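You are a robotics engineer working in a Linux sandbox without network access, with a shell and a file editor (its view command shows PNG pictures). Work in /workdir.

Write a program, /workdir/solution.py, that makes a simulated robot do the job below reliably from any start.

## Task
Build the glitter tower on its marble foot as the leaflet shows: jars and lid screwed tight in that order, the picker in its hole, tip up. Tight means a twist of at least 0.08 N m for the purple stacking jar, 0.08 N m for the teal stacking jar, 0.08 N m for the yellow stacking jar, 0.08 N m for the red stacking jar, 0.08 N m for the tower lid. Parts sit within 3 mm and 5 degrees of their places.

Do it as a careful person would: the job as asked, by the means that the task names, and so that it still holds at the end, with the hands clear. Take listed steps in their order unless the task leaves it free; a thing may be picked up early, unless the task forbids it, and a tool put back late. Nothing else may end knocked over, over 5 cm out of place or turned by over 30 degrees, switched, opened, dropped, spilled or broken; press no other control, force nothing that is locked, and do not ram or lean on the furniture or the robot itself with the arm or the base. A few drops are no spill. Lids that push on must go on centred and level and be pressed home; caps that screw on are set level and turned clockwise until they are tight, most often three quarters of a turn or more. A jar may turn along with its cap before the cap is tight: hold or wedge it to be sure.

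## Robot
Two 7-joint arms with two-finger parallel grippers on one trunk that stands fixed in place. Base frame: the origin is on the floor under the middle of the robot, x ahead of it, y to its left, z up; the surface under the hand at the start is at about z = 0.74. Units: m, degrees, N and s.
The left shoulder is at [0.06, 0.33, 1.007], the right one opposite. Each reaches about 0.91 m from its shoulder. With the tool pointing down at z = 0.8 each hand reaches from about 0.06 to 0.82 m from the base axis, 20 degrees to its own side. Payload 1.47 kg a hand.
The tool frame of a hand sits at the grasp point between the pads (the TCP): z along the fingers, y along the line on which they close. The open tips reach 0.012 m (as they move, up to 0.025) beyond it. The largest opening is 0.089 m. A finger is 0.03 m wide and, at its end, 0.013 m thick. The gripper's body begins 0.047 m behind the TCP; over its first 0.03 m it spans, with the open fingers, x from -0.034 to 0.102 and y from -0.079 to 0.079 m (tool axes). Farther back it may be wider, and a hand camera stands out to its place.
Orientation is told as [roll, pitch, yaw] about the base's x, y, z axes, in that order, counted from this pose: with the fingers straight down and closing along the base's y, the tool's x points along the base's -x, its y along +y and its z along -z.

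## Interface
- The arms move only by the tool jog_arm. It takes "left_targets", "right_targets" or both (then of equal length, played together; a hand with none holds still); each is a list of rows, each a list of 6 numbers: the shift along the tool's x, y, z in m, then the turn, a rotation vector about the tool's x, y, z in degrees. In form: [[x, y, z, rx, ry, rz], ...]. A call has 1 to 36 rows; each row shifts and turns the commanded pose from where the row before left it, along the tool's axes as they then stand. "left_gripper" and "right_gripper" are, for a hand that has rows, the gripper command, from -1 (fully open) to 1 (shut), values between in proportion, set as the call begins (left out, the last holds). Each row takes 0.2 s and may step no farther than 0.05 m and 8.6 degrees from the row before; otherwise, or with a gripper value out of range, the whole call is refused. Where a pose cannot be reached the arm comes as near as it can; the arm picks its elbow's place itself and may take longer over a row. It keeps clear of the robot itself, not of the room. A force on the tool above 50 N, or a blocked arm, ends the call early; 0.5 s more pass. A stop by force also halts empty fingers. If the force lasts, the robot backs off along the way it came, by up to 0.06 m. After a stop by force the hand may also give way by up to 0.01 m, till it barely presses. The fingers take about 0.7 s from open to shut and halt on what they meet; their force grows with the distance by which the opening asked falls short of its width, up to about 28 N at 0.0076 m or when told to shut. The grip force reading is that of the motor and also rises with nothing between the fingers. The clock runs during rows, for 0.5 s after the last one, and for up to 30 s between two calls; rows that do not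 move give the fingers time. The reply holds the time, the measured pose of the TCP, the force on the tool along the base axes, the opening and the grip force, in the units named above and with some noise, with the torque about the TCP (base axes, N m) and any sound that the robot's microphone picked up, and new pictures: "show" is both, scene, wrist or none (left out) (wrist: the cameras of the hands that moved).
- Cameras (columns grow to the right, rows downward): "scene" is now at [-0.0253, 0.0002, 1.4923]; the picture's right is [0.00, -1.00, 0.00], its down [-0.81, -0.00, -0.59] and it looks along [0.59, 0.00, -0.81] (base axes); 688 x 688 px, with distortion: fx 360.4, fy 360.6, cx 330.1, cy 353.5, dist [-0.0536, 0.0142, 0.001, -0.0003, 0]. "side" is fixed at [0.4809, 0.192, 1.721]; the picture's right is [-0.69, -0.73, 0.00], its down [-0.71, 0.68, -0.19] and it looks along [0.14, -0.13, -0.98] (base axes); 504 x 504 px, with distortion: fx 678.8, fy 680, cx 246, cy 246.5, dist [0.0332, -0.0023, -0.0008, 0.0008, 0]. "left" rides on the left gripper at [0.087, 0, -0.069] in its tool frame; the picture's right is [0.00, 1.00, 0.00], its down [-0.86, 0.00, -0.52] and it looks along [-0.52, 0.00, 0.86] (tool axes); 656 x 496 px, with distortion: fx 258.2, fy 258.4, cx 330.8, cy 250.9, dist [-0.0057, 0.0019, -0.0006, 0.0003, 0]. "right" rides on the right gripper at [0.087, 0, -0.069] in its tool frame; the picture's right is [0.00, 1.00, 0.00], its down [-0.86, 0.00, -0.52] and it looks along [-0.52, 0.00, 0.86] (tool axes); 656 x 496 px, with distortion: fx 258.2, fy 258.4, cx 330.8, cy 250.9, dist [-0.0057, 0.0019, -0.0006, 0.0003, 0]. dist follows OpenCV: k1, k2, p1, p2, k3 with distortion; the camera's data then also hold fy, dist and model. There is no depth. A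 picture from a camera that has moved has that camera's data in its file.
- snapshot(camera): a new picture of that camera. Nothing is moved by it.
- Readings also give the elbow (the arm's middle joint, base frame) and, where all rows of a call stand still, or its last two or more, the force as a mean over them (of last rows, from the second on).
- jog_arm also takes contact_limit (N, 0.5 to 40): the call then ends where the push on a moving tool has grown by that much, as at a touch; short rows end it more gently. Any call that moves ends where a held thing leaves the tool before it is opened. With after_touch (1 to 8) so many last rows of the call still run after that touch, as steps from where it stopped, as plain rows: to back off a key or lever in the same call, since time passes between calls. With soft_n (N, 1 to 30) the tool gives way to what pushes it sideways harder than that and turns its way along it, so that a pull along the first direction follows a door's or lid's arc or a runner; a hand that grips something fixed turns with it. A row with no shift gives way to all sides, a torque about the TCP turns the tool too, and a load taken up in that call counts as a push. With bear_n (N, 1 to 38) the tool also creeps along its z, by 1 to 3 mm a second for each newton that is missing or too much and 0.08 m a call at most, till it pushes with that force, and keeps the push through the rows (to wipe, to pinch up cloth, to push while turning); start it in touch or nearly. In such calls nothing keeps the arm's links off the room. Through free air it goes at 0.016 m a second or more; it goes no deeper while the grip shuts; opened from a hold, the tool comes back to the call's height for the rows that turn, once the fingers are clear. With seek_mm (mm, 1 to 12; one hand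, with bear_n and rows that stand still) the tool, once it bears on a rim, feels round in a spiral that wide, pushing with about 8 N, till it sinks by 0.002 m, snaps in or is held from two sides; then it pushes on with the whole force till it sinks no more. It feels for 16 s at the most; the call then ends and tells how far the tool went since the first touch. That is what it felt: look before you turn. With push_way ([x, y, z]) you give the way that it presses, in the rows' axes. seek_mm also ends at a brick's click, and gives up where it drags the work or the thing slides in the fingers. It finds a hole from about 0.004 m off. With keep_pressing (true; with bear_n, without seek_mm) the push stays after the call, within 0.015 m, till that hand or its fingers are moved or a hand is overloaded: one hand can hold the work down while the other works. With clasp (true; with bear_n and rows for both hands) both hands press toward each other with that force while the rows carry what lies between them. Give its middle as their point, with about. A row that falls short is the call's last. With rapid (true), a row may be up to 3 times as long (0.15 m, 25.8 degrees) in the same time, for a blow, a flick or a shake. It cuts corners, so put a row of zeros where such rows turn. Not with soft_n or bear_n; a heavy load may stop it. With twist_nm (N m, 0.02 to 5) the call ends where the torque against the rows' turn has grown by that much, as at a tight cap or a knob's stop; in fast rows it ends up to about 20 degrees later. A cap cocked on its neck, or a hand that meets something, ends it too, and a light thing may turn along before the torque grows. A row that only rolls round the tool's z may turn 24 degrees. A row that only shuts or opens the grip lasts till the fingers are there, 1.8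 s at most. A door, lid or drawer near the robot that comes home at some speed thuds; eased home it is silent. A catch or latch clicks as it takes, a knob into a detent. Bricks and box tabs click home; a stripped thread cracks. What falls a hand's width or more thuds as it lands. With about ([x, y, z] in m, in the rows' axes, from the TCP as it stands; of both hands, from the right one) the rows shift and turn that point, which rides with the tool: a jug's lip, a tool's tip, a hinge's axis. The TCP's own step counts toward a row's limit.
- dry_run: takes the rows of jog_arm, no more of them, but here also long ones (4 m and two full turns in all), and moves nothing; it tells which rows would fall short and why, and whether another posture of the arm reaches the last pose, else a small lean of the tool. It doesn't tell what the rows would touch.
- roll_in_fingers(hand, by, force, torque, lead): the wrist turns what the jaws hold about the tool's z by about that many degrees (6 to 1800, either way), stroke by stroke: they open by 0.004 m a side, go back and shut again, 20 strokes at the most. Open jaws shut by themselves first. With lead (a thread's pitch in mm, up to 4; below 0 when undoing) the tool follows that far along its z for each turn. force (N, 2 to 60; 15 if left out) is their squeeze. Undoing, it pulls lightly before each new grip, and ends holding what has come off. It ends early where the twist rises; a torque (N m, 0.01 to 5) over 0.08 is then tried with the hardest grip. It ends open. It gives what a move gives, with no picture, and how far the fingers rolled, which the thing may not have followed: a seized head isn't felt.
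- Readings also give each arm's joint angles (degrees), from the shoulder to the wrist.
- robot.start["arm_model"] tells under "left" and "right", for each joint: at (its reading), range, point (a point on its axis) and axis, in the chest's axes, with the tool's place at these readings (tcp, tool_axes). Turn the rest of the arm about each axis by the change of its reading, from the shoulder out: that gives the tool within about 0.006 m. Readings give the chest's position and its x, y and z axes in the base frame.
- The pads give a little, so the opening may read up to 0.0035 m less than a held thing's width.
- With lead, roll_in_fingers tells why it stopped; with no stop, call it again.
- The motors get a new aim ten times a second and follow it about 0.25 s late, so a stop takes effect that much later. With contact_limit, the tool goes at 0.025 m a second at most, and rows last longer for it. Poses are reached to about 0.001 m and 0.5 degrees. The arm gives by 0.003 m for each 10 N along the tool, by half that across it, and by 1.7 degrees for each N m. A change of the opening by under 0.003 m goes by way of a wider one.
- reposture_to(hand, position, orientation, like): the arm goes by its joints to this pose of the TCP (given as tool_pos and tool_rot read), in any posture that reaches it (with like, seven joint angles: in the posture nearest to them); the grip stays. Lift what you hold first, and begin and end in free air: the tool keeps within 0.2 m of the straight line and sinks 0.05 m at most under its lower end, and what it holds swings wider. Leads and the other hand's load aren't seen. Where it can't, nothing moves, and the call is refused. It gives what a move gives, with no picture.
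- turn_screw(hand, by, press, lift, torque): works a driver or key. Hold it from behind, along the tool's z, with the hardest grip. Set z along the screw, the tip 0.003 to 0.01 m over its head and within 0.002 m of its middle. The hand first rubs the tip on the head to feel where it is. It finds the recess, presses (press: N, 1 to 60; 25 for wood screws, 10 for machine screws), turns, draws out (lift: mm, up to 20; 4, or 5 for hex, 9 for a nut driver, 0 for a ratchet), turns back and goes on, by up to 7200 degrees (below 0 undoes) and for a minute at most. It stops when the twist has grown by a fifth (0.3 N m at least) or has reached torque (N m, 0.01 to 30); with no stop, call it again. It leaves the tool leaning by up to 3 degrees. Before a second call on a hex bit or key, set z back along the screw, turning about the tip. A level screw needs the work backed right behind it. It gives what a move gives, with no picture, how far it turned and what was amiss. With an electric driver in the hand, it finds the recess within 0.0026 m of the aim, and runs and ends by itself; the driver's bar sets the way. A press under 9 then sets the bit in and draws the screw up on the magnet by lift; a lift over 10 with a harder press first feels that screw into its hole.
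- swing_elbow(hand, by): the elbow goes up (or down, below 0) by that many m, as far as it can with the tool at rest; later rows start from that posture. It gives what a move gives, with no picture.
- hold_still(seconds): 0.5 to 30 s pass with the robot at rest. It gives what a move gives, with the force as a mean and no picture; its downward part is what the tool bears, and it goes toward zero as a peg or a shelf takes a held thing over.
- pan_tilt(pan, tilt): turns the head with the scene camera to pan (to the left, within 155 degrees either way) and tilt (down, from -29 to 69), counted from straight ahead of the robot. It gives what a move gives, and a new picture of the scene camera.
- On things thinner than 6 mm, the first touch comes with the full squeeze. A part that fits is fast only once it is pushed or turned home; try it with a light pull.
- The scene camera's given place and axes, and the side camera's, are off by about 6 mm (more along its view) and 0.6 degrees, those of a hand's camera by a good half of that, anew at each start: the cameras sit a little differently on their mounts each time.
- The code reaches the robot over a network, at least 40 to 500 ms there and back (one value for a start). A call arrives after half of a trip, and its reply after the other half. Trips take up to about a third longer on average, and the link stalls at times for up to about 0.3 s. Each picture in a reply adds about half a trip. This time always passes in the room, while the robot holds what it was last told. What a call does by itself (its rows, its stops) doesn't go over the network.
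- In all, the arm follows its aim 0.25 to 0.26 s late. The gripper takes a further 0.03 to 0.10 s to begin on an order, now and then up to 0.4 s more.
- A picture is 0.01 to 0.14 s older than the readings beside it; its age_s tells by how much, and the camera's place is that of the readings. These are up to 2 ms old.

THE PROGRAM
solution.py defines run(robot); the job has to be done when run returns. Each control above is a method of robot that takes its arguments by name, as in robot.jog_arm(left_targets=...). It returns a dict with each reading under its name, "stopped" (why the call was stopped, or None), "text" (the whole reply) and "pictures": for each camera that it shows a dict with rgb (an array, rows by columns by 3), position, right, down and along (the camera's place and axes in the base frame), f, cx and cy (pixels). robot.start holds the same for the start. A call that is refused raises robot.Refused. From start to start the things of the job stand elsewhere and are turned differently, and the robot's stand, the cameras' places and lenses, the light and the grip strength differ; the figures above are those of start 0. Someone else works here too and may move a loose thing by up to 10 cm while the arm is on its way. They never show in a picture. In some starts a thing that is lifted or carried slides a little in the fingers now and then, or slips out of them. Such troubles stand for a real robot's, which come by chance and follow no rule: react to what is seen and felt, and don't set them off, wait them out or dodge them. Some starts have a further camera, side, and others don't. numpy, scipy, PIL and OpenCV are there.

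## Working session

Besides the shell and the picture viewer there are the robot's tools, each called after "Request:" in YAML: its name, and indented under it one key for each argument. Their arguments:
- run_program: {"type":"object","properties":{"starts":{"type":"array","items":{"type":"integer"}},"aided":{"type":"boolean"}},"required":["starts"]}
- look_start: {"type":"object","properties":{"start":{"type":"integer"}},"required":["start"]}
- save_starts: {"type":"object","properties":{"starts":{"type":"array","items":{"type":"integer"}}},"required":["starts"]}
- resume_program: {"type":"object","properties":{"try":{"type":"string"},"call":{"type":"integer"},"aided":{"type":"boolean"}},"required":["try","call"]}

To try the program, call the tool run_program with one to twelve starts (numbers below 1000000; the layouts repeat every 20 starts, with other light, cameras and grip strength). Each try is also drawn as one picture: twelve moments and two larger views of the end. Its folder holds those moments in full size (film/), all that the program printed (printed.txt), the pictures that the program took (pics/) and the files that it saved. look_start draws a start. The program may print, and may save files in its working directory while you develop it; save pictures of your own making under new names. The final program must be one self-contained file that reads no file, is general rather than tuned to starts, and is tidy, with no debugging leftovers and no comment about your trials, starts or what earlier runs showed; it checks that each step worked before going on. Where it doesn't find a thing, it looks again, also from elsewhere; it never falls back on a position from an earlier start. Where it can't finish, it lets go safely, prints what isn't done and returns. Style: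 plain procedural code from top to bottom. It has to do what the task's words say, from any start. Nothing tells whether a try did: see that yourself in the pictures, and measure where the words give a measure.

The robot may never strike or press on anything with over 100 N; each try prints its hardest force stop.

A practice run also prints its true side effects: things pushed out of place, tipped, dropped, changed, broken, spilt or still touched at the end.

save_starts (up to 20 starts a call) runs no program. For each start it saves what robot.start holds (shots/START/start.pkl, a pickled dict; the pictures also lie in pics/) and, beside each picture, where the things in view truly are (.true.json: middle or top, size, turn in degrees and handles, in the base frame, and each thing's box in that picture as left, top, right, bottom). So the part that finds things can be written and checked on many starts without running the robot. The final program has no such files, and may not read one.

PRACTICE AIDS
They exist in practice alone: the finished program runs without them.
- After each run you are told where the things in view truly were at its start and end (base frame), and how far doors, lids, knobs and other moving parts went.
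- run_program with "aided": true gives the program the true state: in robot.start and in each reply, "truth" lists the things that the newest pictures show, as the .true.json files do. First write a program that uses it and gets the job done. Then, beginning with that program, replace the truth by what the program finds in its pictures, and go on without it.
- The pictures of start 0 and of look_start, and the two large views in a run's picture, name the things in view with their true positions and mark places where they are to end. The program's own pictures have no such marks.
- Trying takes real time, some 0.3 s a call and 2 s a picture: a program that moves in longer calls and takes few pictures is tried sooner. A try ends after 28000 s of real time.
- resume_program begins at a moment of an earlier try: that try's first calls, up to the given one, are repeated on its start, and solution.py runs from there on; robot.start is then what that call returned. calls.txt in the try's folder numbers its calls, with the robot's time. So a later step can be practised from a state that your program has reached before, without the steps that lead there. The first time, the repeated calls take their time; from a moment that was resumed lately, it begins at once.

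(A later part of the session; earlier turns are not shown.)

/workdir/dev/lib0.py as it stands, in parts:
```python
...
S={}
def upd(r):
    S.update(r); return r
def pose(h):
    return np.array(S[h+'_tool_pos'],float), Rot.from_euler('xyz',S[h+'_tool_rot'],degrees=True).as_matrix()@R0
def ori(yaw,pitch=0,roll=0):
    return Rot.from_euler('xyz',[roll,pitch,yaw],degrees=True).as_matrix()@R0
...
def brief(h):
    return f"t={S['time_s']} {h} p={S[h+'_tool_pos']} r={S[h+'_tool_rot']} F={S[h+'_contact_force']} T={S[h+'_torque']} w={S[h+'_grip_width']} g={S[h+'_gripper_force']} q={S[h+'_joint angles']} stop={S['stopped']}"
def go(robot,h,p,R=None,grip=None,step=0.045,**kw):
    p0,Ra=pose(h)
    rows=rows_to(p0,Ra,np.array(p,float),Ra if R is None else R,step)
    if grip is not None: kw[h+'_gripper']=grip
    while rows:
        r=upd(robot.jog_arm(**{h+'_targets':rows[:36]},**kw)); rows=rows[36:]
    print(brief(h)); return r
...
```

View /workdir/v/a.png

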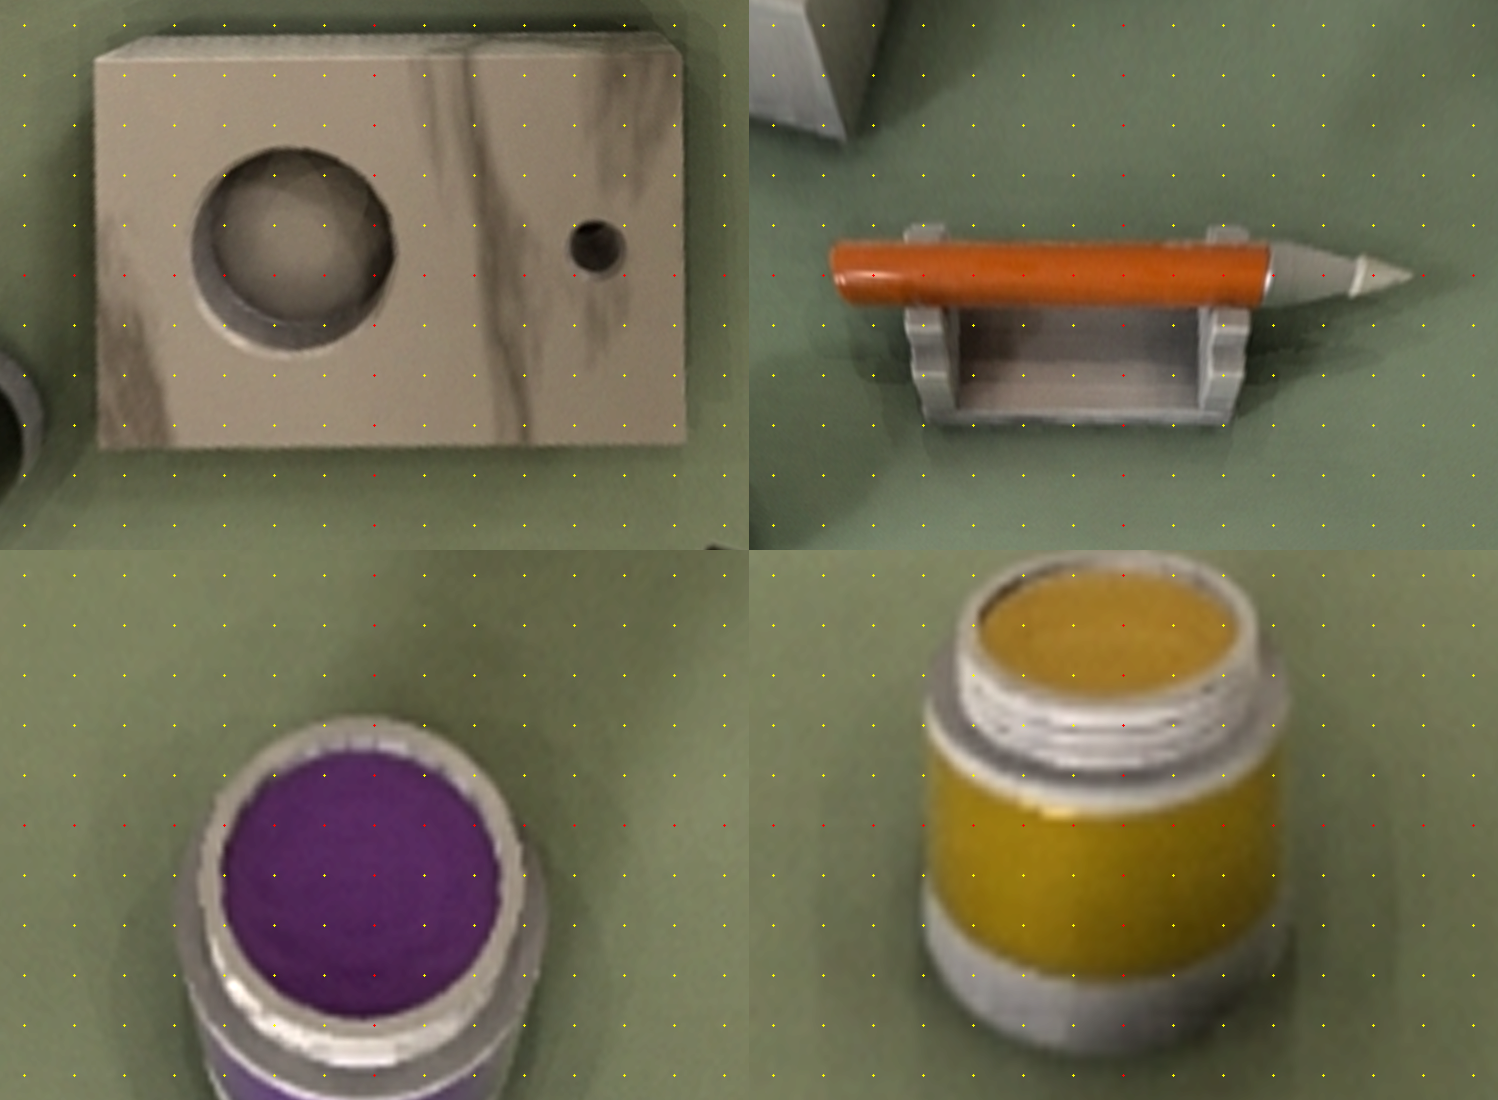

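```bash
cd /workdir; cat >> dev/lib0.py <<'E'
def jog(robot,h,rows,grip=None,**kw):
    if grip is not None: kw[h+'_gripper']=grip
    r=upd(robot.jog_arm(**{h+'_targets':rows},**kw)); print(brief(h)); extra(r); return r
def extra(r):
    for l in r['text'].split('\n'):
        if not l.startswith(('time_s','left_','right_','chest','head pan','left joints','right joints','truth')): print('     >>',l[:400])
def truth(r=None):
    t=(r or S)['truth']
    t=t['things'] if isinstance(t,dict) else t
    return {x['name']:x for x in t}
def tr(robot,*names,cam='side'):
    r=robot.snapshot(camera=cam); T=truth(r)
    for n,x in T.items():
        if any(k in n for k in names): print('     TRUE',n,x['centre'],x.get('yaw'),x.get('tilt'),x.get('foot_top_z'),{k:v for k,v in x.items() if k not in('name','centre','yaw','tilt','foot_top_z','size','box')})
    return T
Z=[0]*6
E
cat dev/lib0.py > solution.py; cat >> solution.py <<'E'
def run(robot):
    upd(robot.start); T=truth(); h='left'
    go(robot,'right',[0.35,-0.35,1.05])
    go(robot,h,[0.49,0.10,0.80],ori(0))
    for g in (-1,-0.3,0.1,0.8):
        jog(robot,h,[Z]*3,grip=g)
        jog(robot,h,[[0,0,0.005,0,0,0]]*12,contact_limit=3)
        go(robot,h,[0.49,0.10,0.78],ori(0))
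    f=T['marble foot']; a=np.radians(f['yaw']); sock=np.array(f['centre'][:2])-0.02*np.array([np.cos(a),np.sin(a)])
    b=T['black stacking jar']['centre']
    go(robot,h,[0.49,0.10,0.85],ori(0),grip=-0.5)
    go(robot,h,[b[0],b[1],0.85],ori(0))
    go(robot,h,[b[0],b[1],0.775],ori(0),show='wrist')
    jog(robot,h,[Z]*4,grip=1,show='wrist')
    go(robot,h,[b[0],b[1],0.82],ori(0))
    go(robot,h,[*sock,0.82],ori(0))
    go(robot,h,[*sock,0.803],ori(0),show='wrist')
    jog(robot,h,[[0,0,0.003,0,0,0]]*10,contact_limit=4)
    jog(robot,h,[Z]*3,bear_n=15,seek_mm=4,show='wrist')
    tr(robot,'black','foot')
    for n in (3,15,30):
        for k in range(2):
            jog(robot,h,[[0,0,0,0,0,3]]*5,bear_n=n)
        jog(robot,h,[[0,0,0,0,0,-6]]*5,bear_n=n)
        tr(robot,'black','foot')
    jog(robot,h,[[0,0,-0.002,0,0,0]]*3)
    jog(robot,h,[Z]*3,grip=-0.5)
    go(robot,h,[*sock,0.85],ori(0),show='wrist')
    tr(robot,'black','foot')
E
```

```text
(no output)
```

Request:
run_program:
  starts: [0]
  aided: true

```text
start 0: the program ran to its end; ended at 61 s after 40 calls; force stops 0; side effects: none; picture: runs/003_start0/film.png
truly, at the start (base frame, m): marble foot middle [0.586, 0.036, 0.751], turned 107.0 degrees; black stacking jar middle [0.666, -0.049, 0.756], turned 24.0 degrees; gem picker middle [0.56, -0.111, 0.758], turned -147.0 degrees; purple stacking jar middle [0.574, 0.21, 0.756], turned -135.0 degrees; teal stacking jar middle [0.463, -0.042, 0.756], turned -117.0 degrees; yellow stacking jar middle [0.672, 0.194, 0.756], turned -79.0 degrees; red stacking jar middle [0.409, 0.018, 0.756], turned -154.0 degrees; tower lid middle [0.825, 0.184, 0.747], turned 106.0 degrees; picker rest middle [0.555, -0.103, 0.749], turned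 -147.0 degrees; light switch rocker middle [0.66, -0.519, 1.193], turned to 7.0 degrees (shut -7.0, open 7.0)
truly, at the end (base frame, m): marble foot middle [0.579, 0.037, 0.751], turned 100.0 degrees; black stacking jar middle [0.582, 0.017, 0.769], turned 25.0 degrees; gem picker middle [0.56, -0.111, 0.758], turned -147.0 degrees; purple stacking jar middle [0.574, 0.21, 0.756], turned -135.0 degrees; teal stacking jar middle [0.463, -0.042, 0.756], turned -117.0 degrees; yellow stacking jar middle [0.672, 0.194, 0.756], turned -79.0 degrees; red stacking jar middle [0.409, 0.018, 0.756], turned -154.0 degrees; tower lid middle [0.825, 0.184, 0.747], turned 106.0 degrees; picker rest middle [0.555, -0.103, 0.749], turned -147.0 degrees; glitter tower leaflet middle [0.86, -0.091, 0.873], turned -128.0 degrees; light switch rocker middle [0.66, -0.519, 1.193], turned to 7.0 degrees (shut -7.0, open 7.0); tiger nail tip middle [0.84, 0.376, 0.771], turned -135.0 degrees
truly, parts that move: light switch rocker turns from -7 (shut) to 7 (open) degrees: 7 at the start, 7 to 7 on the way, 7 at the end
 stop=None
t=44.9 left p=[0.5811, 0.0181, 0.7882] r=[-0.1, -0.5, -30.3] F=[1.5, -4.2, 1.6] T=[-0.09, 0.02, -0.01] w=0.0401 g=27.9 q=[25.9, 38.3, 6.0, 93.6, -4.9, 47.8, -176.5] stop=None
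t=46.5 left p=[0.5812, 0.0186, 0.7882] r=[-0.5, -0.4, -0.6] F=[-0.2, -2.1, 2.4] T=[-0.06, 0.01, -0.02] w=0.0401 g=27.9 q=[27.7, 38.2, 3.6, 93.8, -2.7, 47.5, -148.2] stop=None
     TRUE marble foot [0.578, 0.037, 0.751] 100.0 0 [0.74, 0.762] {}
     TRUE black stacking jar [0.581, 0.019, 0.769] 24.0 0 [0.753, 0.785] {}
t=48.2 left p=[0.5829, 0.0182, 0.7882] r=[-0.2, -0.3, -15.2] F=[-5.1, 1.6, 14.3] T=[0.01, 0.1, 0.07] w=0.0401 g=28.2 q=[25.1, 38.8, 6.9, 92.9, -5.6, 48.2, -161.0] stop=None
t=49.7 left p=[0.5831, 0.0177, 0.7882] r=[-0.2, -0.4, -30.2] F=[-5.4, -0.2, 13.8] T=[-0.03, 0.09, 0.13] w=0.0401 g=28.7 q=[22.3, 39.1, 10.3, 92.9, -8.3, 48.4, -174.3] stop=None
t=51.3 left p=[0.5826, 0.017, 0.7882] r=[-0.3, -0.4, -0.9] F=[-4.9, -0.4, 15.6] T=[-0.02, 0.07, -0.09] w=0.0401 g=28.0 q=[26.6, 38.7, 5.2, 93.0, -4.3, 48.1, -147.4] stop=None
     TRUE marble foot [0.578, 0.037, 0.751] 100.0 0 [0.74, 0.762] {}
     TRUE black stacking jar [0.583, 0.017, 0.769] 23.0 0 [0.753, 0.785] {}
t=52.9 left p=[0.5835, 0.017, 0.7862] r=[-0.1, -0.3, -14.4] F=[-11.6, 3.9, 30.4] T=[0.44, 0.29, 0.41] w=0.0401 g=27.5 q=[24.1, 39.4, 8.2, 92.4, -7.0, 48.4, -159.3] stop=None
t=54.5 left p=[0.5834, 0.016, 0.786] r=[0.0, -0.5, -29.9] F=[-9.7, 1.8, 29.8] T=[0.43, 0.53, 0.31] w=0.0396 g=27.4 q=[21.3, 39.7, 11.8, 92.4, -10.0, 48.5, -172.8] stop=None
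t=56.0 left p=[0.585, 0.0171, 0.7862] r=[0.0, -0.3, -1.5] F=[-9.0, 4.4, 30.6] T=[0.4, 0.4, -0.46] w=0.0403 g=28.2 q=[25.3, 39.6, 6.7, 92.0, -5.9, 48.6, -147.1] stop=None
     TRUE marble foot [0.579, 0.037, 0.751] 100.0 0 [0.74, 0.762] {}
     TRUE black stacking jar [0.583, 0.017, 0.769] 25.0 1 [0.753, 0.785] {}
t=57.3 left p=[0.5849, 0.0171, 0.7862] r=[0.0, -0.3, -1.0] F=[-3.8, 0.5, 21.6] T=[0.33, 0.38, -0.21] w=0.0403 g=28.5 q=[25.1, 39.5, 7.0, 92.1, -6.1, 48.6, -146.4] stop=None
t=59.7 left p=[0.5844, 0.0172, 0.7864] r=[0.0, -0.3, -1.0] F=[-0.7, -0.9, 0.6] T=[-0.02, -0.01, -0.01] w=0.0662 g=0.1 q=[25.0, 39.3, 7.1, 92.3, -6.2, 48.5, -146.3] stop=None
t=60.8 left p=[0.5896, 0.0217, 0.836] r=[0.0, 0.2, 0.8] F=[-0.4, -0.9, 1.0] T=[-0.01, 0.01, -0.01] w=0.0662 g=0.0 q=[24.0, 35.7, 7.8, 89.4, -5.4, 55.5, -145.7] stop=None
     TRUE marble foot [0.579, 0.037, 0.751] 100.0 0 [0.74, 0.762] {}
     TRUE black stacking jar [0.582, 0.017, 0.769] 25.0 0 [0.753, 0.785] {}
```

```bash
cd /workdir; d=$(ls -d runs/* | tail -1); echo $d; cat $d/printed.txt | sed 's/ q=\[[^]]*\]//'
```

```text
runs/003_start0
t=1.6 right p=[0.3499, -0.3508, 1.0494] r=[0.2, -0.1, 0.0] F=[0.6, -0.5, 0.4] T=[0.02, -0.03, 0.01] w=0.0888 g=0.1 stop=None
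t=3.7 left p=[0.4895, 0.1026, 0.7988] r=[0.1, 0.1, 0.0] F=[-0.5, -0.9, -0.3] T=[-0.02, -0.01, 0.02] w=0.0889 g=0.0 stop=None
t=4.8 left p=[0.4895, 0.1023, 0.7993] r=[0.0, 0.0, 0.0] F=[-0.3, 0.2, -0.1] T=[-0.02, 0.0, 0.04] w=0.0889 g=0.0 stop=None
t=7.7 left p=[0.4897, 0.1005, 0.7524] r=[0.0, 0.0, 0.0] F=[0.4, 0.8, 0.2] T=[0.0, -0.01, 0.01] w=0.0889 g=0.3 stop=stopped in row 11 (left hand): the force on the tool changed by as much as was asked; the commanded pose now lies on the row's line, as far along as the tool got
     >> stopped in row 11 (left hand): the force on the tool changed by as much as was asked; the commanded pose now lies on the row's line, as far along as the tool got
t=8.5 left p=[0.4887, 0.0998, 0.7802] r=[0.0, 0.0, 0.0] F=[0.6, 0.4, -0.3] T=[-0.01, 0.0, 0.0] w=0.0889 g=0.0 stop=None
t=10.1 left p=[0.4889, 0.0996, 0.7805] r=[0.0, 0.0, 0.0] F=[0.3, -0.1, -0.4] T=[-0.01, -0.01, -0.01] w=0.0583 g=0.0 stop=None
t=11.7 left p=[0.4896, 0.0987, 0.7616] r=[0.0, 0.0, 0.0] F=[0.6, 0.3, 1.0] T=[0.02, 0.01, -0.04] w=0.0583 g=0.1 stop=stopped in row 6 (left hand): the force on the tool changed by as much as was asked; the commanded pose now lies on the row's line, as far along as the tool got
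     >> stopped in row 6 (left hand): the force on the tool changed by as much as was asked; the commanded pose now lies on the row's line, as far along as the tool got
t=12.5 left p=[0.4904, 0.1016, 0.7796] r=[0.0, 0.0, 0.0] F=[0.3, 0.7, 1.1] T=[0.0, -0.01, 0.01] w=0.0583 g=0.2 stop=None
t=14.2 left p=[0.4906, 0.1014, 0.7797] r=[0.0, 0.0, 0.0] F=[-0.4, 1.0, 0.0] T=[-0.02, -0.03, -0.03] w=0.0401 g=0.1 stop=None
t=15.8 left p=[0.4908, 0.1009, 0.7641] r=[0.0, 0.0, 0.0] F=[-1.2, 0.0, 1.0] T=[0.03, -0.04, -0.03] w=0.0401 g=0.2 stop=stopped in row 5 (left hand): the force on the tool changed by as much as was asked; the commanded pose now lies on the row's line, as far along as the tool got
     >> stopped in row 5 (left hand): the force on the tool changed by as much as was asked; the commanded pose now lies on the row's line, as far along as the tool got
t=16.6 left p=[0.4899, 0.1016, 0.7805] r=[0.0, -0.1, 0.0] F=[0.6, -0.1, 0.6] T=[-0.01, -0.03, 0.02] w=0.0401 g=0.1 stop=None
t=18.0 left p=[0.4901, 0.1015, 0.7806] r=[0.0, 0.0, 0.0] F=[1.1, 0.2, 0.0] T=[-0.02, 0.01, 0.01] w=0.008 g=0.1 stop=None
t=19.6 left p=[0.4905, 0.1006, 0.7651] r=[0.0, 0.0, 0.0] F=[-0.5, -0.4, 0.8] T=[-0.02, 0.03, -0.02] w=0.008 g=0.0 stop=stopped in row 5 (left hand): the force on the tool changed by as much as was asked; the commanded pose now lies on the row's line, as far along as the tool got
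     >> stopped in row 5 (left hand): the force on the tool changed by as much as was asked; the commanded pose now lies on the row's line, as far along as the tool got
t=20.4 left p=[0.4894, 0.1011, 0.7798] r=[0.0, 0.0, 0.0] F=[0.7, 0.4, 0.5] T=[-0.01, -0.03, 0.0] w=0.008 g=0.0 stop=None
t=21.3 left p=[0.4893, 0.1004, 0.8483] r=[0.0, 0.0, 0.0] F=[-0.5, 0.0, -0.6] T=[0.03, -0.01, 0.03] w=0.0664 g=0.1 stop=None
t=23.5 left p=[0.6671, -0.0486, 0.8514] r=[0.0, 0.1, 0.0] F=[-0.5, -0.3, 0.2] T=[0.03, 0.0, 0.01] w=0.0664 g=0.1 stop=None
t=24.5 left p=[0.6658, -0.0498, 0.7753] r=[0.0, 0.1, 0.0] F=[-0.2, -0.1, -0.3] T=[-0.01, 0.0, -0.01] w=0.0664 g=0.1 stop=None
t=26.3 left p=[0.6664, -0.0499, 0.7751] r=[0.0, 0.0, -0.1] F=[0.0, -1.0, -0.2] T=[-0.02, -0.02, 0.03] w=0.0401 g=28.1 stop=None
t=27.1 left p=[0.6647, -0.0492, 0.8193] r=[0.2, 0.3, 0.0] F=[0.1, 0.0, -2.2] T=[-0.03, -0.03, -0.02] w=0.0401 g=28.0 stop=None
t=28.4 left p=[0.5933, 0.0171, 0.8209] r=[-0.2, -0.3, 0.3] F=[-0.3, -0.5, -0.5] T=[0.02, 0.03, 0.03] w=0.0401 g=27.5 stop=None
t=29.3 left p=[0.5911, 0.0164, 0.802] r=[-0.1, -0.1, -0.2] F=[0.0, 0.2, -0.7] T=[-0.01, 0.0, -0.05] w=0.0401 g=27.3 stop=None
t=31.3 left p=[0.592, 0.0162, 0.7883] r=[-0.1, -0.1, -0.2] F=[1.5, 0.9, 0.3] T=[0.03, -0.01, 0.0] w=0.0401 g=27.8 stop=stopped in row 7 (left hand): the force on the tool changed by as much as was asked; the commanded pose now lies on the row's line, as far along as the tool got
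     >> stopped in row 7 (left hand): the force on the tool changed by as much as was asked; the commanded pose now lies on the row's line, as far along as the tool got
t=41.7 left p=[0.5837, 0.0133, 0.7882] r=[-0.9, -0.6, -0.2] F=[2.3, -8.0, 7.1] T=[-0.18, 0.02, 0.05] w=0.0401 g=27.7 stop=None
     >> the left tool went since the first touch: [-0.0082, -0.0028, 0.0]
     TRUE marble foot [0.58, 0.031, 0.751] 102.0 0 [0.74, 0.762] {}
     TRUE black stacking jar [0.584, 0.013, 0.769] 24.0 1 [0.753, 0.785] {}
t=43.3 left p=[0.5817, 0.0167, 0.788] r=[-0.4, -0.5, -15.5] F=[-0.1, -4.2, 2.8] T=[-0.08, 0.04, 0.03] w=0.0401 g=28.0 stop=None
t=44.9 left p=[0.5811, 0.0181, 0.7882] r=[-0.1, -0.5, -30.3] F=[1.5, -4.2, 1.6] T=[-0.09, 0.02, -0.01] w=0.0401 g=27.9 stop=None
t=46.5 left p=[0.5812, 0.0186, 0.7882] r=[-0.5, -0.4, -0.6] F=[-0.2, -2.1, 2.4] T=[-0.06, 0.01, -0.02] w=0.0401 g=27.9 stop=None
     TRUE marble foot [0.578, 0.037, 0.751] 100.0 0 [0.74, 0.762] {}
     TRUE black stacking jar [0.581, 0.019, 0.769] 24.0 0 [0.753, 0.785] {}
t=48.2 left p=[0.5829, 0.0182, 0.7882] r=[-0.2, -0.3, -15.2] F=[-5.1, 1.6, 14.3] T=[0.01, 0.1, 0.07] w=0.0401 g=28.2 stop=None
t=49.7 left p=[0.5831, 0.0177, 0.7882] r=[-0.2, -0.4, -30.2] F=[-5.4, -0.2, 13.8] T=[-0.03, 0.09, 0.13] w=0.0401 g=28.7 stop=None
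t=51.3 left p=[0.5826, 0.017, 0.7882] r=[-0.3, -0.4, -0.9] F=[-4.9, -0.4, 15.6] T=[-0.02, 0.07, -0.09] w=0.0401 g=28.0 stop=None
     TRUE marble foot [0.578, 0.037, 0.751] 100.0 0 [0.74, 0.762] {}
     TRUE black stacking jar [0.583, 0.017, 0.769] 23.0 0 [0.753, 0.785] {}
t=52.9 left p=[0.5835, 0.017, 0.7862] r=[-0.1, -0.3, -14.4] F=[-11.6, 3.9, 30.4] T=[0.44, 0.29, 0.41] w=0.0401 g=27.5 stop=None
t=54.5 left p=[0.5834, 0.016, 0.786] r=[0.0, -0.5, -29.9] F=[-9.7, 1.8, 29.8] T=[0.43, 0.53, 0.31] w=0.0396 g=27.4 stop=None
t=56.0 left p=[0.585, 0.0171, 0.7862] r=[0.0, -0.3, -1.5] F=[-9.0, 4.4, 30.6] T=[0.4, 0.4, -0.46] w=0.0403 g=28.2 stop=None
     TRUE marble foot [0.579, 0.037, 0.751] 100.0 0 [0.74, 0.762] {}
     TRUE black stacking jar [0.583, 0.017, 0.769] 25.0 1 [0.753, 0.785] {}
t=57.3 left p=[0.5849, 0.0171, 0.7862] r=[0.0, -0.3, -1.0] F=[-3.8, 0.5, 21.6] T=[0.33, 0.38, -0.21] w=0.0403 g=28.5 stop=None
t=59.7 left p=[0.5844, 0.0172, 0.7864] r=[0.0, -0.3, -1.0] F=[-0.7, -0.9, 0.6] T=[-0.02, -0.01, -0.01] w=0.0662 g=0.1 stop=None
t=60.8 left p=[0.5896, 0.0217, 0.836] r=[0.0, 0.2, 0.8] F=[-0.4, -0.9, 1.0] T=[-0.01, 0.01, -0.01] w=0.0662 g=0.0 stop=None
     TRUE marble foot [0.579, 0.037, 0.751] 100.0 0 [0.74, 0.762] {}
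     TRUE black stacking jar [0.582, 0.017, 0.769] 25.0 0 [0.753, 0.785] {}
```

```bash
cd /workdir; cat >> dev/lib0.py <<'E'
def brief(h):
    return f"t={S['time_s']} {h[0]} p={S[h+'_tool_pos']} r={S[h+'_tool_rot']} F={S[h+'_contact_force']} T={S[h+'_torque']} w={S[h+'_grip_width']} g={S[h+'_gripper_force']} q7={S[h+'_joint angles'][6]}"
def fine(robot,h,p,R,n=3,tol=0.0004):
    for i in range(n):
        p0,Ra=pose(h)
        if np.linalg.norm(p0-p)<tol: break
        go(robot,h,p,R)
E
cat dev/lib0.py > solution.py; cat >> solution.py <<'E'
def run(robot):
    upd(robot.jog_arm(left_targets=[Z])); h='left'
    T=tr(robot,'black','purple')
    b=T['black stacking jar']['centre']; p=T['purple stacking jar']['centre']
    go(robot,h,[p[0],p[1],0.84],ori(0))
    go(robot,h,[p[0],p[1],0.84],ori(150))
    fine(robot,h,[p[0],p[1],0.770],ori(150))
    jog(robot,h,[Z]*3,grip=1,show='wrist')
    go(robot,h,[p[0],p[1],0.85],ori(150))
    go(robot,h,[b[0],b[1],0.85],ori(150),show='wrist')
    fine(robot,h,[b[0],b[1],0.822],ori(150))
    tr(robot,'black','purple',cam='left')
    jog(robot,h,[[0,0,0.002,0,0,0]]*10,contact_limit=3)
    jog(robot,h,[Z]*3,bear_n=5,show='wrist')
    tr(robot,'black','purple',cam='left')
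    for k in range(7):
        jog(robot,h,[[0,0,0,0,0,5]]*4,bear_n=5)
        tr(robot,'black','purple',cam='left')
E
```

```text
(no output)
```

Request:
resume_program:
  try: "003_start0"
  call: 40
  aided: true

```text
start 0: the program ran to its end; ended at 90 s after 31 calls; force stops 0; side effects: gt black is still touched; picture: runs/004_start0/film.png
truly, at the start (base frame, m): marble foot middle [0.586, 0.036, 0.751], turned 107.0 degrees; black stacking jar middle [0.666, -0.049, 0.756], turned 24.0 degrees; gem picker middle [0.56, -0.111, 0.758], turned -147.0 degrees; purple stacking jar middle [0.574, 0.21, 0.756], turned -135.0 degrees; teal stacking jar middle [0.463, -0.042, 0.756], turned -117.0 degrees; yellow stacking jar middle [0.672, 0.194, 0.756], turned -79.0 degrees; red stacking jar middle [0.409, 0.018, 0.756], turned -154.0 degrees; tower lid middle [0.825, 0.184, 0.747], turned 106.0 degrees; picker rest middle [0.555, -0.103, 0.749], turned -147.0 degrees; light switch rocker middle [0.66, -0.519, 1.193], turned to 7.0 degrees (shut -7.0, open 7.0)
truly, at the end (base frame, m): marble foot middle [0.579, 0.032, 0.751], turned 101.0 degrees; black stacking jar middle [0.583, 0.013, 0.769], turned -21.0 degrees; gem picker middle [0.56, -0.111, 0.758], turned -147.0 degrees; purple stacking jar middle [0.608, 0.2, 0.756], turned -147.0 degrees; teal stacking jar middle [0.463, -0.042, 0.756], turned -117.0 degrees; yellow stacking jar middle [0.672, 0.194, 0.756], turned -79.0 degrees; red stacking jar middle [0.409, 0.018, 0.756], turned -154.0 degrees; tower lid middle [0.825, 0.184, 0.747], turned 106.0 degrees; picker rest middle [0.555, -0.103, 0.749], turned -147.0 degrees; glitter tower leaflet middle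 [0.86, -0.091, 0.873], turned -128.0 degrees; light switch rocker middle [0.66, -0.519, 1.193], turned to 7.0 degrees (shut -7.0, open 7.0)
truly, parts that move: light switch rocker turns from -7 (shut) to 7 (open) degrees: 7 at the start, 7 to 7 on the way, 7 at the end
.608, 0.2, 0.756] -147.0 0 [0.74, 0.772] {}
t=79.1 l p=[0.5854, 0.0129, 0.8093] r=[-0.3, 0.2, 150.1] F=[0.5, 0.5, 0.2] T=[-0.03, 0.04, 0.01] w=0.0 g=20.3 q7=-5.5
     >> stopped in row 9 (left hand): the force on the tool changed by as much as was asked; the commanded pose now lies on the row's line, as far along as the tool got
t=80.2 l p=[0.5855, 0.0129, 0.8092] r=[-0.2, 0.1, 150.0] F=[-3.3, 1.4, 6.3] T=[0.06, 0.12, 0.0] w=0.0 g=22.3 q7=-5.6
     TRUE black stacking jar [0.584, 0.012, 0.769] 26.0 0 [0.753, 0.785] {}
     TRUE purple stacking jar [0.608, 0.2, 0.756] -147.0 0 [0.74, 0.772] {}
t=81.7 l p=[0.5854, 0.0101, 0.8092] r=[0.1, 0.4, 130.0] F=[-2.6, -1.4, 7.0] T=[0.05, 0.09, 0.07] w=0.0 g=22.2 q7=-23.7
     TRUE black stacking jar [0.584, 0.013, 0.769] 23.0 0 [0.753, 0.785] {}
     TRUE purple stacking jar [0.608, 0.2, 0.756] -147.0 0 [0.74, 0.772] {}
t=83.2 l p=[0.5849, 0.0119, 0.8094] r=[-0.1, 0.3, 109.8] F=[-1.7, -1.9, 5.1] T=[-0.03, 0.1, 0.06] w=0.0 g=21.8 q7=-41.9
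     TRUE black stacking jar [0.583, 0.013, 0.769] 17.0 0 [0.753, 0.785] {}
     TRUE purple stacking jar [0.608, 0.2, 0.756] -147.0 0 [0.74, 0.772] {}
t=84.6 l p=[0.5851, 0.0124, 0.8094] r=[-0.1, 0.0, 89.9] F=[-3.2, 0.2, 6.4] T=[0.04, 0.16, 0.03] w=0.0 g=20.0 q7=-59.8
     TRUE black stacking jar [0.583, 0.013, 0.769] 13.0 0 [0.753, 0.785] {}
     TRUE purple stacking jar [0.608, 0.2, 0.756] -147.0 0 [0.74, 0.772] {}
t=86.0 l p=[0.5854, 0.0121, 0.8092] r=[-0.2, 0.0, 70.0] F=[-1.1, -0.6, 7.0] T=[0.05, 0.1, 0.0] w=0.0 g=22.0 q7=-77.8
     TRUE black stacking jar [0.583, 0.013, 0.769] 0.0 0 [0.753, 0.785] {}
     TRUE purple stacking jar [0.608, 0.2, 0.756] -147.0 0 [0.74, 0.772] {}
t=87.5 l p=[0.5858, 0.0125, 0.8093] r=[-0.2, 0.0, 49.9] F=[-2.0, -0.2, 7.3] T=[0.03, 0.11, 0.06] w=0.0 g=20.2 q7=-96.0
     TRUE black stacking jar [0.584, 0.013, 0.769] -11.0 0 [0.753, 0.785] {}
     TRUE purple stacking jar [0.608, 0.2, 0.756] -147.0 0 [0.74, 0.772] {}
t=89.0 l p=[0.5855, 0.0122, 0.8092] r=[-0.4, 0.0, 30.0] F=[-0.7, -1.0, 6.8] T=[0.02, 0.02, 0.01] w=0.0 g=22.2 q7=-114.0
     TRUE black stacking jar [0.583, 0.013, 0.769] -20.0 0 [0.753, 0.785] {}
     TRUE purple stacking jar [0.608, 0.2, 0.756] -147.0 0 [0.74, 0.772] {}
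t=90.4 l p=[0.5854, 0.0111, 0.8094] r=[-0.2, -0.1, 9.9] F=[-1.0, -2.1, 5.2] T=[-0.05, 0.11, 0.05] w=0.0 g=20.4 q7=-132.0
     TRUE black stacking jar [0.583, 0.013, 0.769] -21.0 0 [0.753, 0.785] {}
     TRUE purple stacking jar [0.608, 0.2, 0.756] -147.0 0 [0.74, 0.772] {}
```

```bash
cd /workdir; d=$(ls -d runs/* | tail -1); echo $d; cat $d/printed.txt | cut -c1-190 | head -24
```

```text
runs/004_start0
     TRUE black stacking jar [0.584, 0.012, 0.769] 26.0 0 [0.753, 0.785] {}
     TRUE purple stacking jar [0.574, 0.21, 0.756] -135.0 0 [0.74, 0.772] {}
t=62.7 l p=[0.574, 0.2109, 0.8395] r=[0.0, 0.3, 0.2] F=[0.0, 1.1, -0.1] T=[-0.05, -0.01, 0.0] w=0.0663 g=0.1 q7=-166.9
t=67.0 l p=[0.5735, 0.2104, 0.84] r=[-0.1, 0.3, 150.2] F=[0.8, 0.0, 0.1] T=[0.0, 0.01, 0.01] w=0.0663 g=0.0 q7=-24.1
t=68.0 l p=[0.5773, 0.2075, 0.7739] r=[0.5, 0.3, 149.5] F=[0.2, -1.7, 6.7] T=[-0.25, 0.03, -0.02] w=0.0692 g=2.5 q7=-27.8
t=68.7 l p=[0.5728, 0.2116, 0.767] r=[-0.6, -0.1, 150.0] F=[0.5, 0.1, 2.7] T=[-0.05, 0.01, -0.01] w=0.0692 g=1.9 q7=-26.4
t=69.5 l p=[0.5729, 0.2114, 0.7683] r=[0.3, -0.4, 150.1] F=[-0.9, 0.8, 2.4] T=[-0.09, -0.02, -0.02] w=0.0686 g=0.3 q7=-27.1
t=71.5 l p=[0.5717, 0.211, 0.7675] r=[0.0, -0.2, 150.1] F=[0.2, 0.3, 0.5] T=[-0.02, 0.02, -0.03] w=0.0 g=19.2 q7=-26.8
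     >> stopped in row 3 (left hand): the held thing left the tool; the commanded pose is now the measured one
t=72.5 l p=[0.574, 0.2095, 0.8492] r=[0.0, -0.2, 150.1] F=[-0.1, 0.1, 0.1] T=[-0.04, -0.05, -0.01] w=0.0 g=20.5 q7=-23.3
t=74.0 l p=[0.5831, 0.0115, 0.8494] r=[-0.1, -0.3, 150.2] F=[0.5, -0.2, 0.4] T=[-0.05, -0.02, -0.02] w=0.0 g=20.6 q7=-4.9
t=75.0 l p=[0.5837, 0.0112, 0.8213] r=[0.2, 0.4, 149.6] F=[-0.1, -0.3, 0.1] T=[0.01, -0.02, 0.02] w=0.0 g=20.0 q7=-6.0
t=75.8 l p=[0.5836, 0.0125, 0.8217] r=[0.0, -0.3, 150.1] F=[0.4, -0.1, 0.7] T=[0.03, 0.01, 0.02] w=0.0 g=20.3 q7=-5.4
t=76.5 l p=[0.5849, 0.0124, 0.8237] r=[-0.3, 0.2, 150.1] F=[-0.5, -0.1, -0.5] T=[0.04, -0.01, 0.03] w=0.0 g=20.2 q7=-5.3
     TRUE black stacking jar [0.584, 0.012, 0.769] 26.0 0 [0.753, 0.785] {}
     TRUE purple stacking jar [0.608, 0.2, 0.756] -147.0 0 [0.74, 0.772] {}
t=79.1 l p=[0.5854, 0.0129, 0.8093] r=[-0.3, 0.2, 150.1] F=[0.5, 0.5, 0.2] T=[-0.03, 0.04, 0.01] w=0.0 g=20.3 q7=-5.5
     >> stopped in row 9 (left hand): the force on the tool changed by as much as was asked; the commanded pose now lies on the row's line, as far along as the tool got
t=80.2 l p=[0.5855, 0.0129, 0.8092] r=[-0.2, 0.1, 150.0] F=[-3.3, 1.4, 6.3] T=[0.06, 0.12, 0.0] w=0.0 g=22.3 q7=-5.6
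     TRUE black stacking jar [0.584, 0.012, 0.769] 26.0 0 [0.753, 0.785] {}
     TRUE purple stacking jar [0.608, 0.2, 0.756] -147.0 0 [0.74, 0.772] {}
t=81.7 l p=[0.5854, 0.0101, 0.8092] r=[0.1, 0.4, 130.0] F=[-2.6, -1.4, 7.0] T=[0.05, 0.09, 0.07] w=0.0 g=22.2 q7=-23.7
     TRUE black stacking jar [0.584, 0.013, 0.769] 23.0 0 [0.753, 0.785] {}
     TRUE purple stacking jar [0.608, 0.2, 0.756] -147.0 0 [0.74, 0.772] {}
```

```bash
cd /workdir; ls runs/004_start0/pics runs/004_start0/film | head -70 | tr '\n' ' '; sed -n 38,52p runs/004_start0/calls.txt
```

```text
runs/004_start0/film: 00_0s.png 01_8s.png 02_20s.png 03_25s.png 04_31s.png 05_48s.png 06_54s.png 07_67s.png 08_73s.png 09_79s.png 10_90s.png 11_90s.png  runs/004_start0/pics: 050_side.json 050_side.png 052_side.json 052_side.png 059_left.json 059_left.png 062_left.json 062_left.png 066_left.json 066_left.png 069_left.json 069_left.png 070_left.json 070_left.png 072_left.json 072_left.png 074_left.json 074_left.png 077_left.json 077_left.png 079_left.json 079_left.png 081_left.json 081_left.png 083_left.json 083_left.png 086_left.json 086_left.png 38 58.9 s jog_arm
39 60.0 s jog_arm
40 60.1 s snapshot
41 60.9 s jog_arm
42 60.9 s snapshot
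43 62.7 s jog_arm
44 67.0 s jog_arm
45 68.0 s jog_arm
46 68.7 s jog_arm
47 69.5 s jog_arm
48 71.5 s jog_arm
49 72.5 s jog_arm
50 74.0 s jog_arm
51 75.0 s jog_arm
52 75.8 s jog_arm
```

View /workdir/runs/004_start0/film.png

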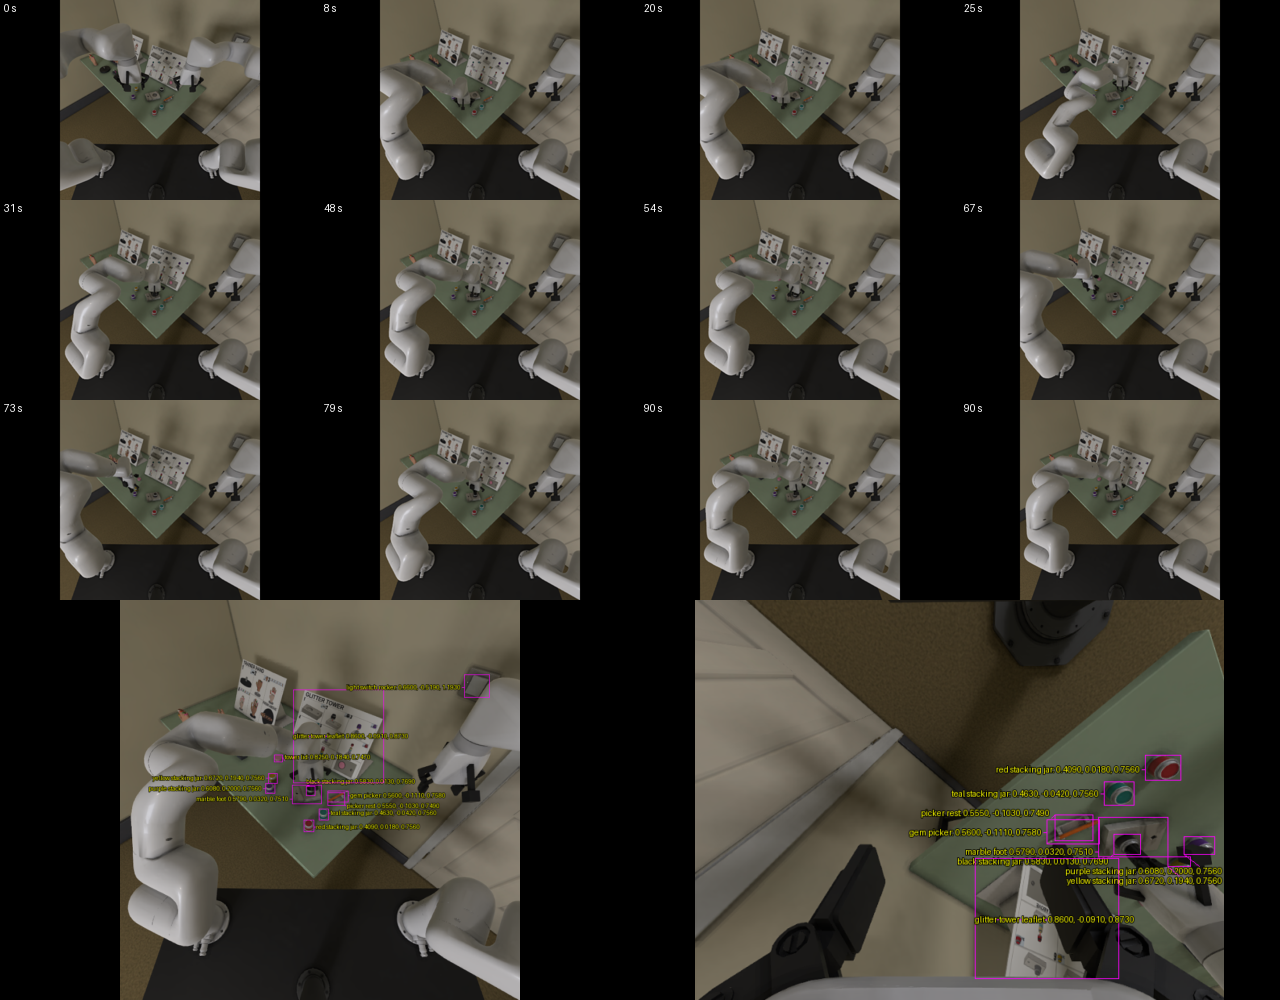

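```bash
cd /workdir; cat dev/lib0.py > solution.py; cat >> solution.py <<'E'
def run(robot):
    upd(robot.jog_arm(left_targets=[Z])); h='left'
    T=tr(robot,'black','purple',cam='left')
    b=T['black stacking jar']['centre']; p=T['purple stacking jar']['centre']
    go(robot,h,[p[0],p[1],0.81],ori(150))
    T=tr(robot,'purple',cam='left'); p=T['purple stacking jar']['centre']
    go(robot,h,[p[0],p[1],0.81],ori(150))
    go(robot,h,[p[0],p[1],0.770],ori(150))
    jog(robot,h,[Z]*3,grip=1,show='wrist')
    go(robot,h,[p[0],p[1],0.85],ori(150))
    go(robot,h,[b[0],b[1],0.85],ori(150),show='wrist')
    fine(robot,h,[b[0],b[1],0.822],ori(150))
    tr(robot,'black','purple',cam='left')
    jog(robot,h,[[0,0,0.002,0,0,0]]*10,contact_limit=3)
    jog(robot,h,[Z]*3,bear_n=5,show='wrist')
    tr(robot,'black','purple',cam='left')
    for k in range(7):
        jog(robot,h,[[0,0,0,0,0,8]]*5,bear_n=5)
        tr(robot,'black','purple',cam='left')
E
```

```text
(no output)
```

Request:
resume_program:
  try: "004_start0"
  call: 44
  aided: true

```text
start 0: the program ran to its end; ended at 90 s after 30 calls; force stops 0; side effects: gt purple is still touched; picture: runs/005_start0/film.png
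truly, at the start (base frame, m): marble foot middle [0.586, 0.036, 0.751], turned 107.0 degrees; black stacking jar middle [0.666, -0.049, 0.756], turned 24.0 degrees; gem picker middle [0.56, -0.111, 0.758], turned -147.0 degrees; purple stacking jar middle [0.574, 0.21, 0.756], turned -135.0 degrees; teal stacking jar middle [0.463, -0.042, 0.756], turned -117.0 degrees; yellow stacking jar middle [0.672, 0.194, 0.756], turned -79.0 degrees; red stacking jar middle [0.409, 0.018, 0.756], turned -154.0 degrees; tower lid middle [0.825, 0.184, 0.747], turned 106.0 degrees; picker rest middle [0.555, -0.103, 0.749], turned -147.0 degrees; light switch rocker middle [0.66, -0.519, 1.193], turned to 7.0 degrees (shut -7.0, open 7.0)
truly, at the end (base frame, m): marble foot middle [0.578, 0.03, 0.751], turned 100.0 degrees; black stacking jar middle [0.582, 0.011, 0.769], turned 12.0 degrees; gem picker middle [0.56, -0.111, 0.758], turned -147.0 degrees; purple stacking jar middle [0.582, 0.012, 0.799], turned 12.0 degrees; teal stacking jar middle [0.463, -0.042, 0.756], turned -117.0 degrees; yellow stacking jar middle [0.672, 0.194, 0.756], turned -79.0 degrees; red stacking jar middle [0.409, 0.018, 0.756], turned -154.0 degrees; tower lid middle [0.825, 0.184, 0.747], turned 106.0 degrees; picker rest middle [0.555, -0.103, 0.749], turned -147.0 degrees; glitter tower leaflet middle [0.86, -0.091, 0.873], turned -128.0 degrees; light switch rocker middle [0.66, -0.519, 1.193], turned to 7.0 degrees (shut -7.0, open 7.0)
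truly, parts that move: light switch rocker turns from -7 (shut) to 7 (open) degrees: 7 at the start, 7 to 7 on the way, 7 at the end
5851, 0.0125, 0.814] r=[0.0, 0.2, 150.3] F=[-0.3, 0.3, 4.5] T=[0.02, 0.06, -0.02] w=0.0395 g=27.7 q7=-6.3
     TRUE black stacking jar [0.584, 0.012, 0.769] 26.0 0 [0.753, 0.785] {}
     TRUE purple stacking jar [0.586, 0.012, 0.801] -135.0 0 [0.785, 0.817] {}
t=81.6 l p=[0.585, 0.0113, 0.814] r=[0.1, 0.4, 110.3] F=[-0.4, -0.7, 3.4] T=[0.03, 0.09, 0.03] w=0.0395 g=27.8 q7=-42.5
     TRUE black stacking jar [0.584, 0.012, 0.769] 25.0 0 [0.753, 0.785] {}
     TRUE purple stacking jar [0.586, 0.01, 0.801] -175.0 0 [0.785, 0.817] {}
t=83.2 l p=[0.5847, 0.0109, 0.814] r=[-0.5, 0.1, 70.1] F=[-0.6, 0.3, 4.1] T=[0.06, 0.02, 0.04] w=0.0395 g=28.1 q7=-78.5
     TRUE black stacking jar [0.584, 0.013, 0.769] 24.0 0 [0.753, 0.785] {}
     TRUE purple stacking jar [0.584, 0.01, 0.801] 145.0 0 [0.785, 0.817] {}
t=84.8 l p=[0.5849, 0.0122, 0.8127] r=[-0.4, -0.1, 30.3] F=[-0.4, 0.6, 3.4] T=[0.06, 0.08, -0.02] w=0.0395 g=28.1 q7=-114.6
     TRUE black stacking jar [0.584, 0.011, 0.769] 22.0 0 [0.753, 0.785] {}
     TRUE purple stacking jar [0.584, 0.012, 0.8] 105.0 0 [0.783, 0.816] {}
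t=86.5 l p=[0.5852, 0.0117, 0.8124] r=[-0.5, -0.2, -9.9] F=[-0.5, 0.3, 4.8] T=[0.03, 0.09, 0.0] w=0.0395 g=28.0 q7=-151.0
     TRUE black stacking jar [0.584, 0.012, 0.769] 21.0 1 [0.753, 0.785] {}
     TRUE purple stacking jar [0.584, 0.012, 0.799] 65.0 1 [0.783, 0.816] {}
t=88.1 l p=[0.5841, 0.0112, 0.8118] r=[0.0, -0.1, -50.1] F=[-1.6, -0.4, 4.1] T=[0.05, 0.1, 0.04] w=0.0395 g=28.4 q7=-176.7
     TRUE black stacking jar [0.583, 0.012, 0.769] 19.0 0 [0.753, 0.785] {}
     TRUE purple stacking jar [0.583, 0.012, 0.799] 25.0 0 [0.783, 0.815] {}
t=89.3 l p=[0.5823, 0.01, 0.8122] r=[-0.3, -0.7, -62.9] F=[-3.3, -2.7, 2.7] T=[-0.06, 0.15, 0.02] w=0.0395 g=27.9 q7=-176.3
     >> left hand out of reach, approached as far as the arm can: row 2 (row 2: joint 7 at its end (1 is at the shoulder); short by 0.0 m and 3.0 degrees)
     TRUE black stacking jar [0.582, 0.011, 0.769] 13.0 1 [0.753, 0.785] {}
     TRUE purple stacking jar [0.582, 0.011, 0.799] 12.0 1 [0.783, 0.815] {}
t=90.1 l p=[0.583, 0.0106, 0.812] r=[-0.3, -0.6, -62.8] F=[-2.1, -1.7, 2.6] T=[-0.04, 0.12, -0.02] w=0.0395 g=27.8 q7=-175.2
     >> left hand out of reach, approached as far as the arm can: row 1 (row 1: joint 7 at its end (1 is at the shoulder); short by 0.0 m and 8.0 degrees)
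     TRUE black stacking jar [0.582, 0.011, 0.769] 12.0 1 [0.753, 0.785] {}
     TRUE purple stacking jar [0.582, 0.012, 0.799] 12.0 1 [0.783, 0.815] {}
```

```bash
cd /workdir; d=$(ls -d runs/* | tail -1); echo $d; cat $d/printed.txt | cut -c1-190 | head -24
```

```text
runs/005_start0
     TRUE black stacking jar [0.584, 0.012, 0.769] 26.0 0 [0.753, 0.785] {}
     TRUE purple stacking jar [0.574, 0.21, 0.756] -135.0 0 [0.74, 0.772] {}
t=68.7 l p=[0.5748, 0.21, 0.8113] r=[0.2, -0.1, 150.0] F=[-0.2, 1.5, 0.3] T=[-0.01, 0.04, -0.02] w=0.0663 g=0.1 q7=-25.5
     TRUE purple stacking jar [0.59, 0.164, 0.756] -134.0 0 [0.74, 0.772] {}
t=69.7 l p=[0.5894, 0.1642, 0.808] r=[-0.3, -0.4, 149.8] F=[-0.9, -0.4, -0.1] T=[0.02, 0.04, 0.01] w=0.0663 g=0.0 q7=-20.8
t=70.6 l p=[0.59, 0.1638, 0.7689] r=[0.2, -0.1, 150.2] F=[-0.4, -0.5, -0.2] T=[0.0, -0.01, -0.01] w=0.0663 g=0.0 q7=-23.0
t=72.2 l p=[0.5898, 0.1638, 0.769] r=[0.0, 0.3, 150.3] F=[0.4, 0.5, 0.5] T=[0.0, -0.03, -0.02] w=0.0395 g=27.7 q7=-22.9
t=73.3 l p=[0.5899, 0.1652, 0.8502] r=[0.0, 0.1, 149.8] F=[0.3, 0.2, 0.4] T=[-0.01, 0.05, 0.0] w=0.0395 g=27.7 q7=-20.5
t=74.7 l p=[0.5842, 0.011, 0.852] r=[-0.1, 0.2, 149.8] F=[0.8, 0.0, -1.1] T=[-0.07, 0.07, -0.03] w=0.0395 g=27.8 q7=-5.9
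t=75.4 l p=[0.5841, 0.0109, 0.8229] r=[0.3, -0.1, 150.3] F=[0.8, -0.5, -0.2] T=[0.03, 0.04, -0.02] w=0.0395 g=28.1 q7=-6.2
t=76.2 l p=[0.5828, 0.0127, 0.8201] r=[-0.2, -0.5, 149.8] F=[0.2, 0.1, 0.4] T=[0.02, 0.03, -0.03] w=0.0395 g=28.1 q7=-6.4
t=76.9 l p=[0.5845, 0.0126, 0.8212] r=[0.0, 0.2, 150.2] F=[1.4, -0.5, -1.0] T=[-0.01, 0.0, 0.02] w=0.0395 g=27.7 q7=-6.2
     TRUE black stacking jar [0.584, 0.012, 0.769] 26.0 0 [0.753, 0.785] {}
     TRUE purple stacking jar [0.586, 0.012, 0.808] -135.0 0 [0.792, 0.824] {}
t=78.7 l p=[0.5849, 0.0126, 0.8141] r=[0.0, 0.1, 150.2] F=[-0.1, 0.3, 1.2] T=[0.01, 0.04, 0.03] w=0.0395 g=27.4 q7=-6.3
     >> stopped in row 6 (left hand): the force on the tool changed by as much as was asked; the commanded pose now lies on the row's line, as far along as the tool got
t=79.9 l p=[0.5851, 0.0125, 0.814] r=[0.0, 0.2, 150.3] F=[-0.3, 0.3, 4.5] T=[0.02, 0.06, -0.02] w=0.0395 g=27.7 q7=-6.3
     TRUE black stacking jar [0.584, 0.012, 0.769] 26.0 0 [0.753, 0.785] {}
     TRUE purple stacking jar [0.586, 0.012, 0.801] -135.0 0 [0.785, 0.817] {}
t=81.6 l p=[0.585, 0.0113, 0.814] r=[0.1, 0.4, 110.3] F=[-0.4, -0.7, 3.4] T=[0.03, 0.09, 0.03] w=0.0395 g=27.8 q7=-42.5
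     TRUE black stacking jar [0.584, 0.012, 0.769] 25.0 0 [0.753, 0.785] {}
     TRUE purple stacking jar [0.586, 0.01, 0.801] -175.0 0 [0.785, 0.817] {}
t=83.2 l p=[0.5847, 0.0109, 0.814] r=[-0.5, 0.1, 70.1] F=[-0.6, 0.3, 4.1] T=[0.06, 0.02, 0.04] w=0.0395 g=28.1 q7=-78.5
     TRUE black stacking jar [0.584, 0.013, 0.769] 24.0 0 [0.753, 0.785] {}
```

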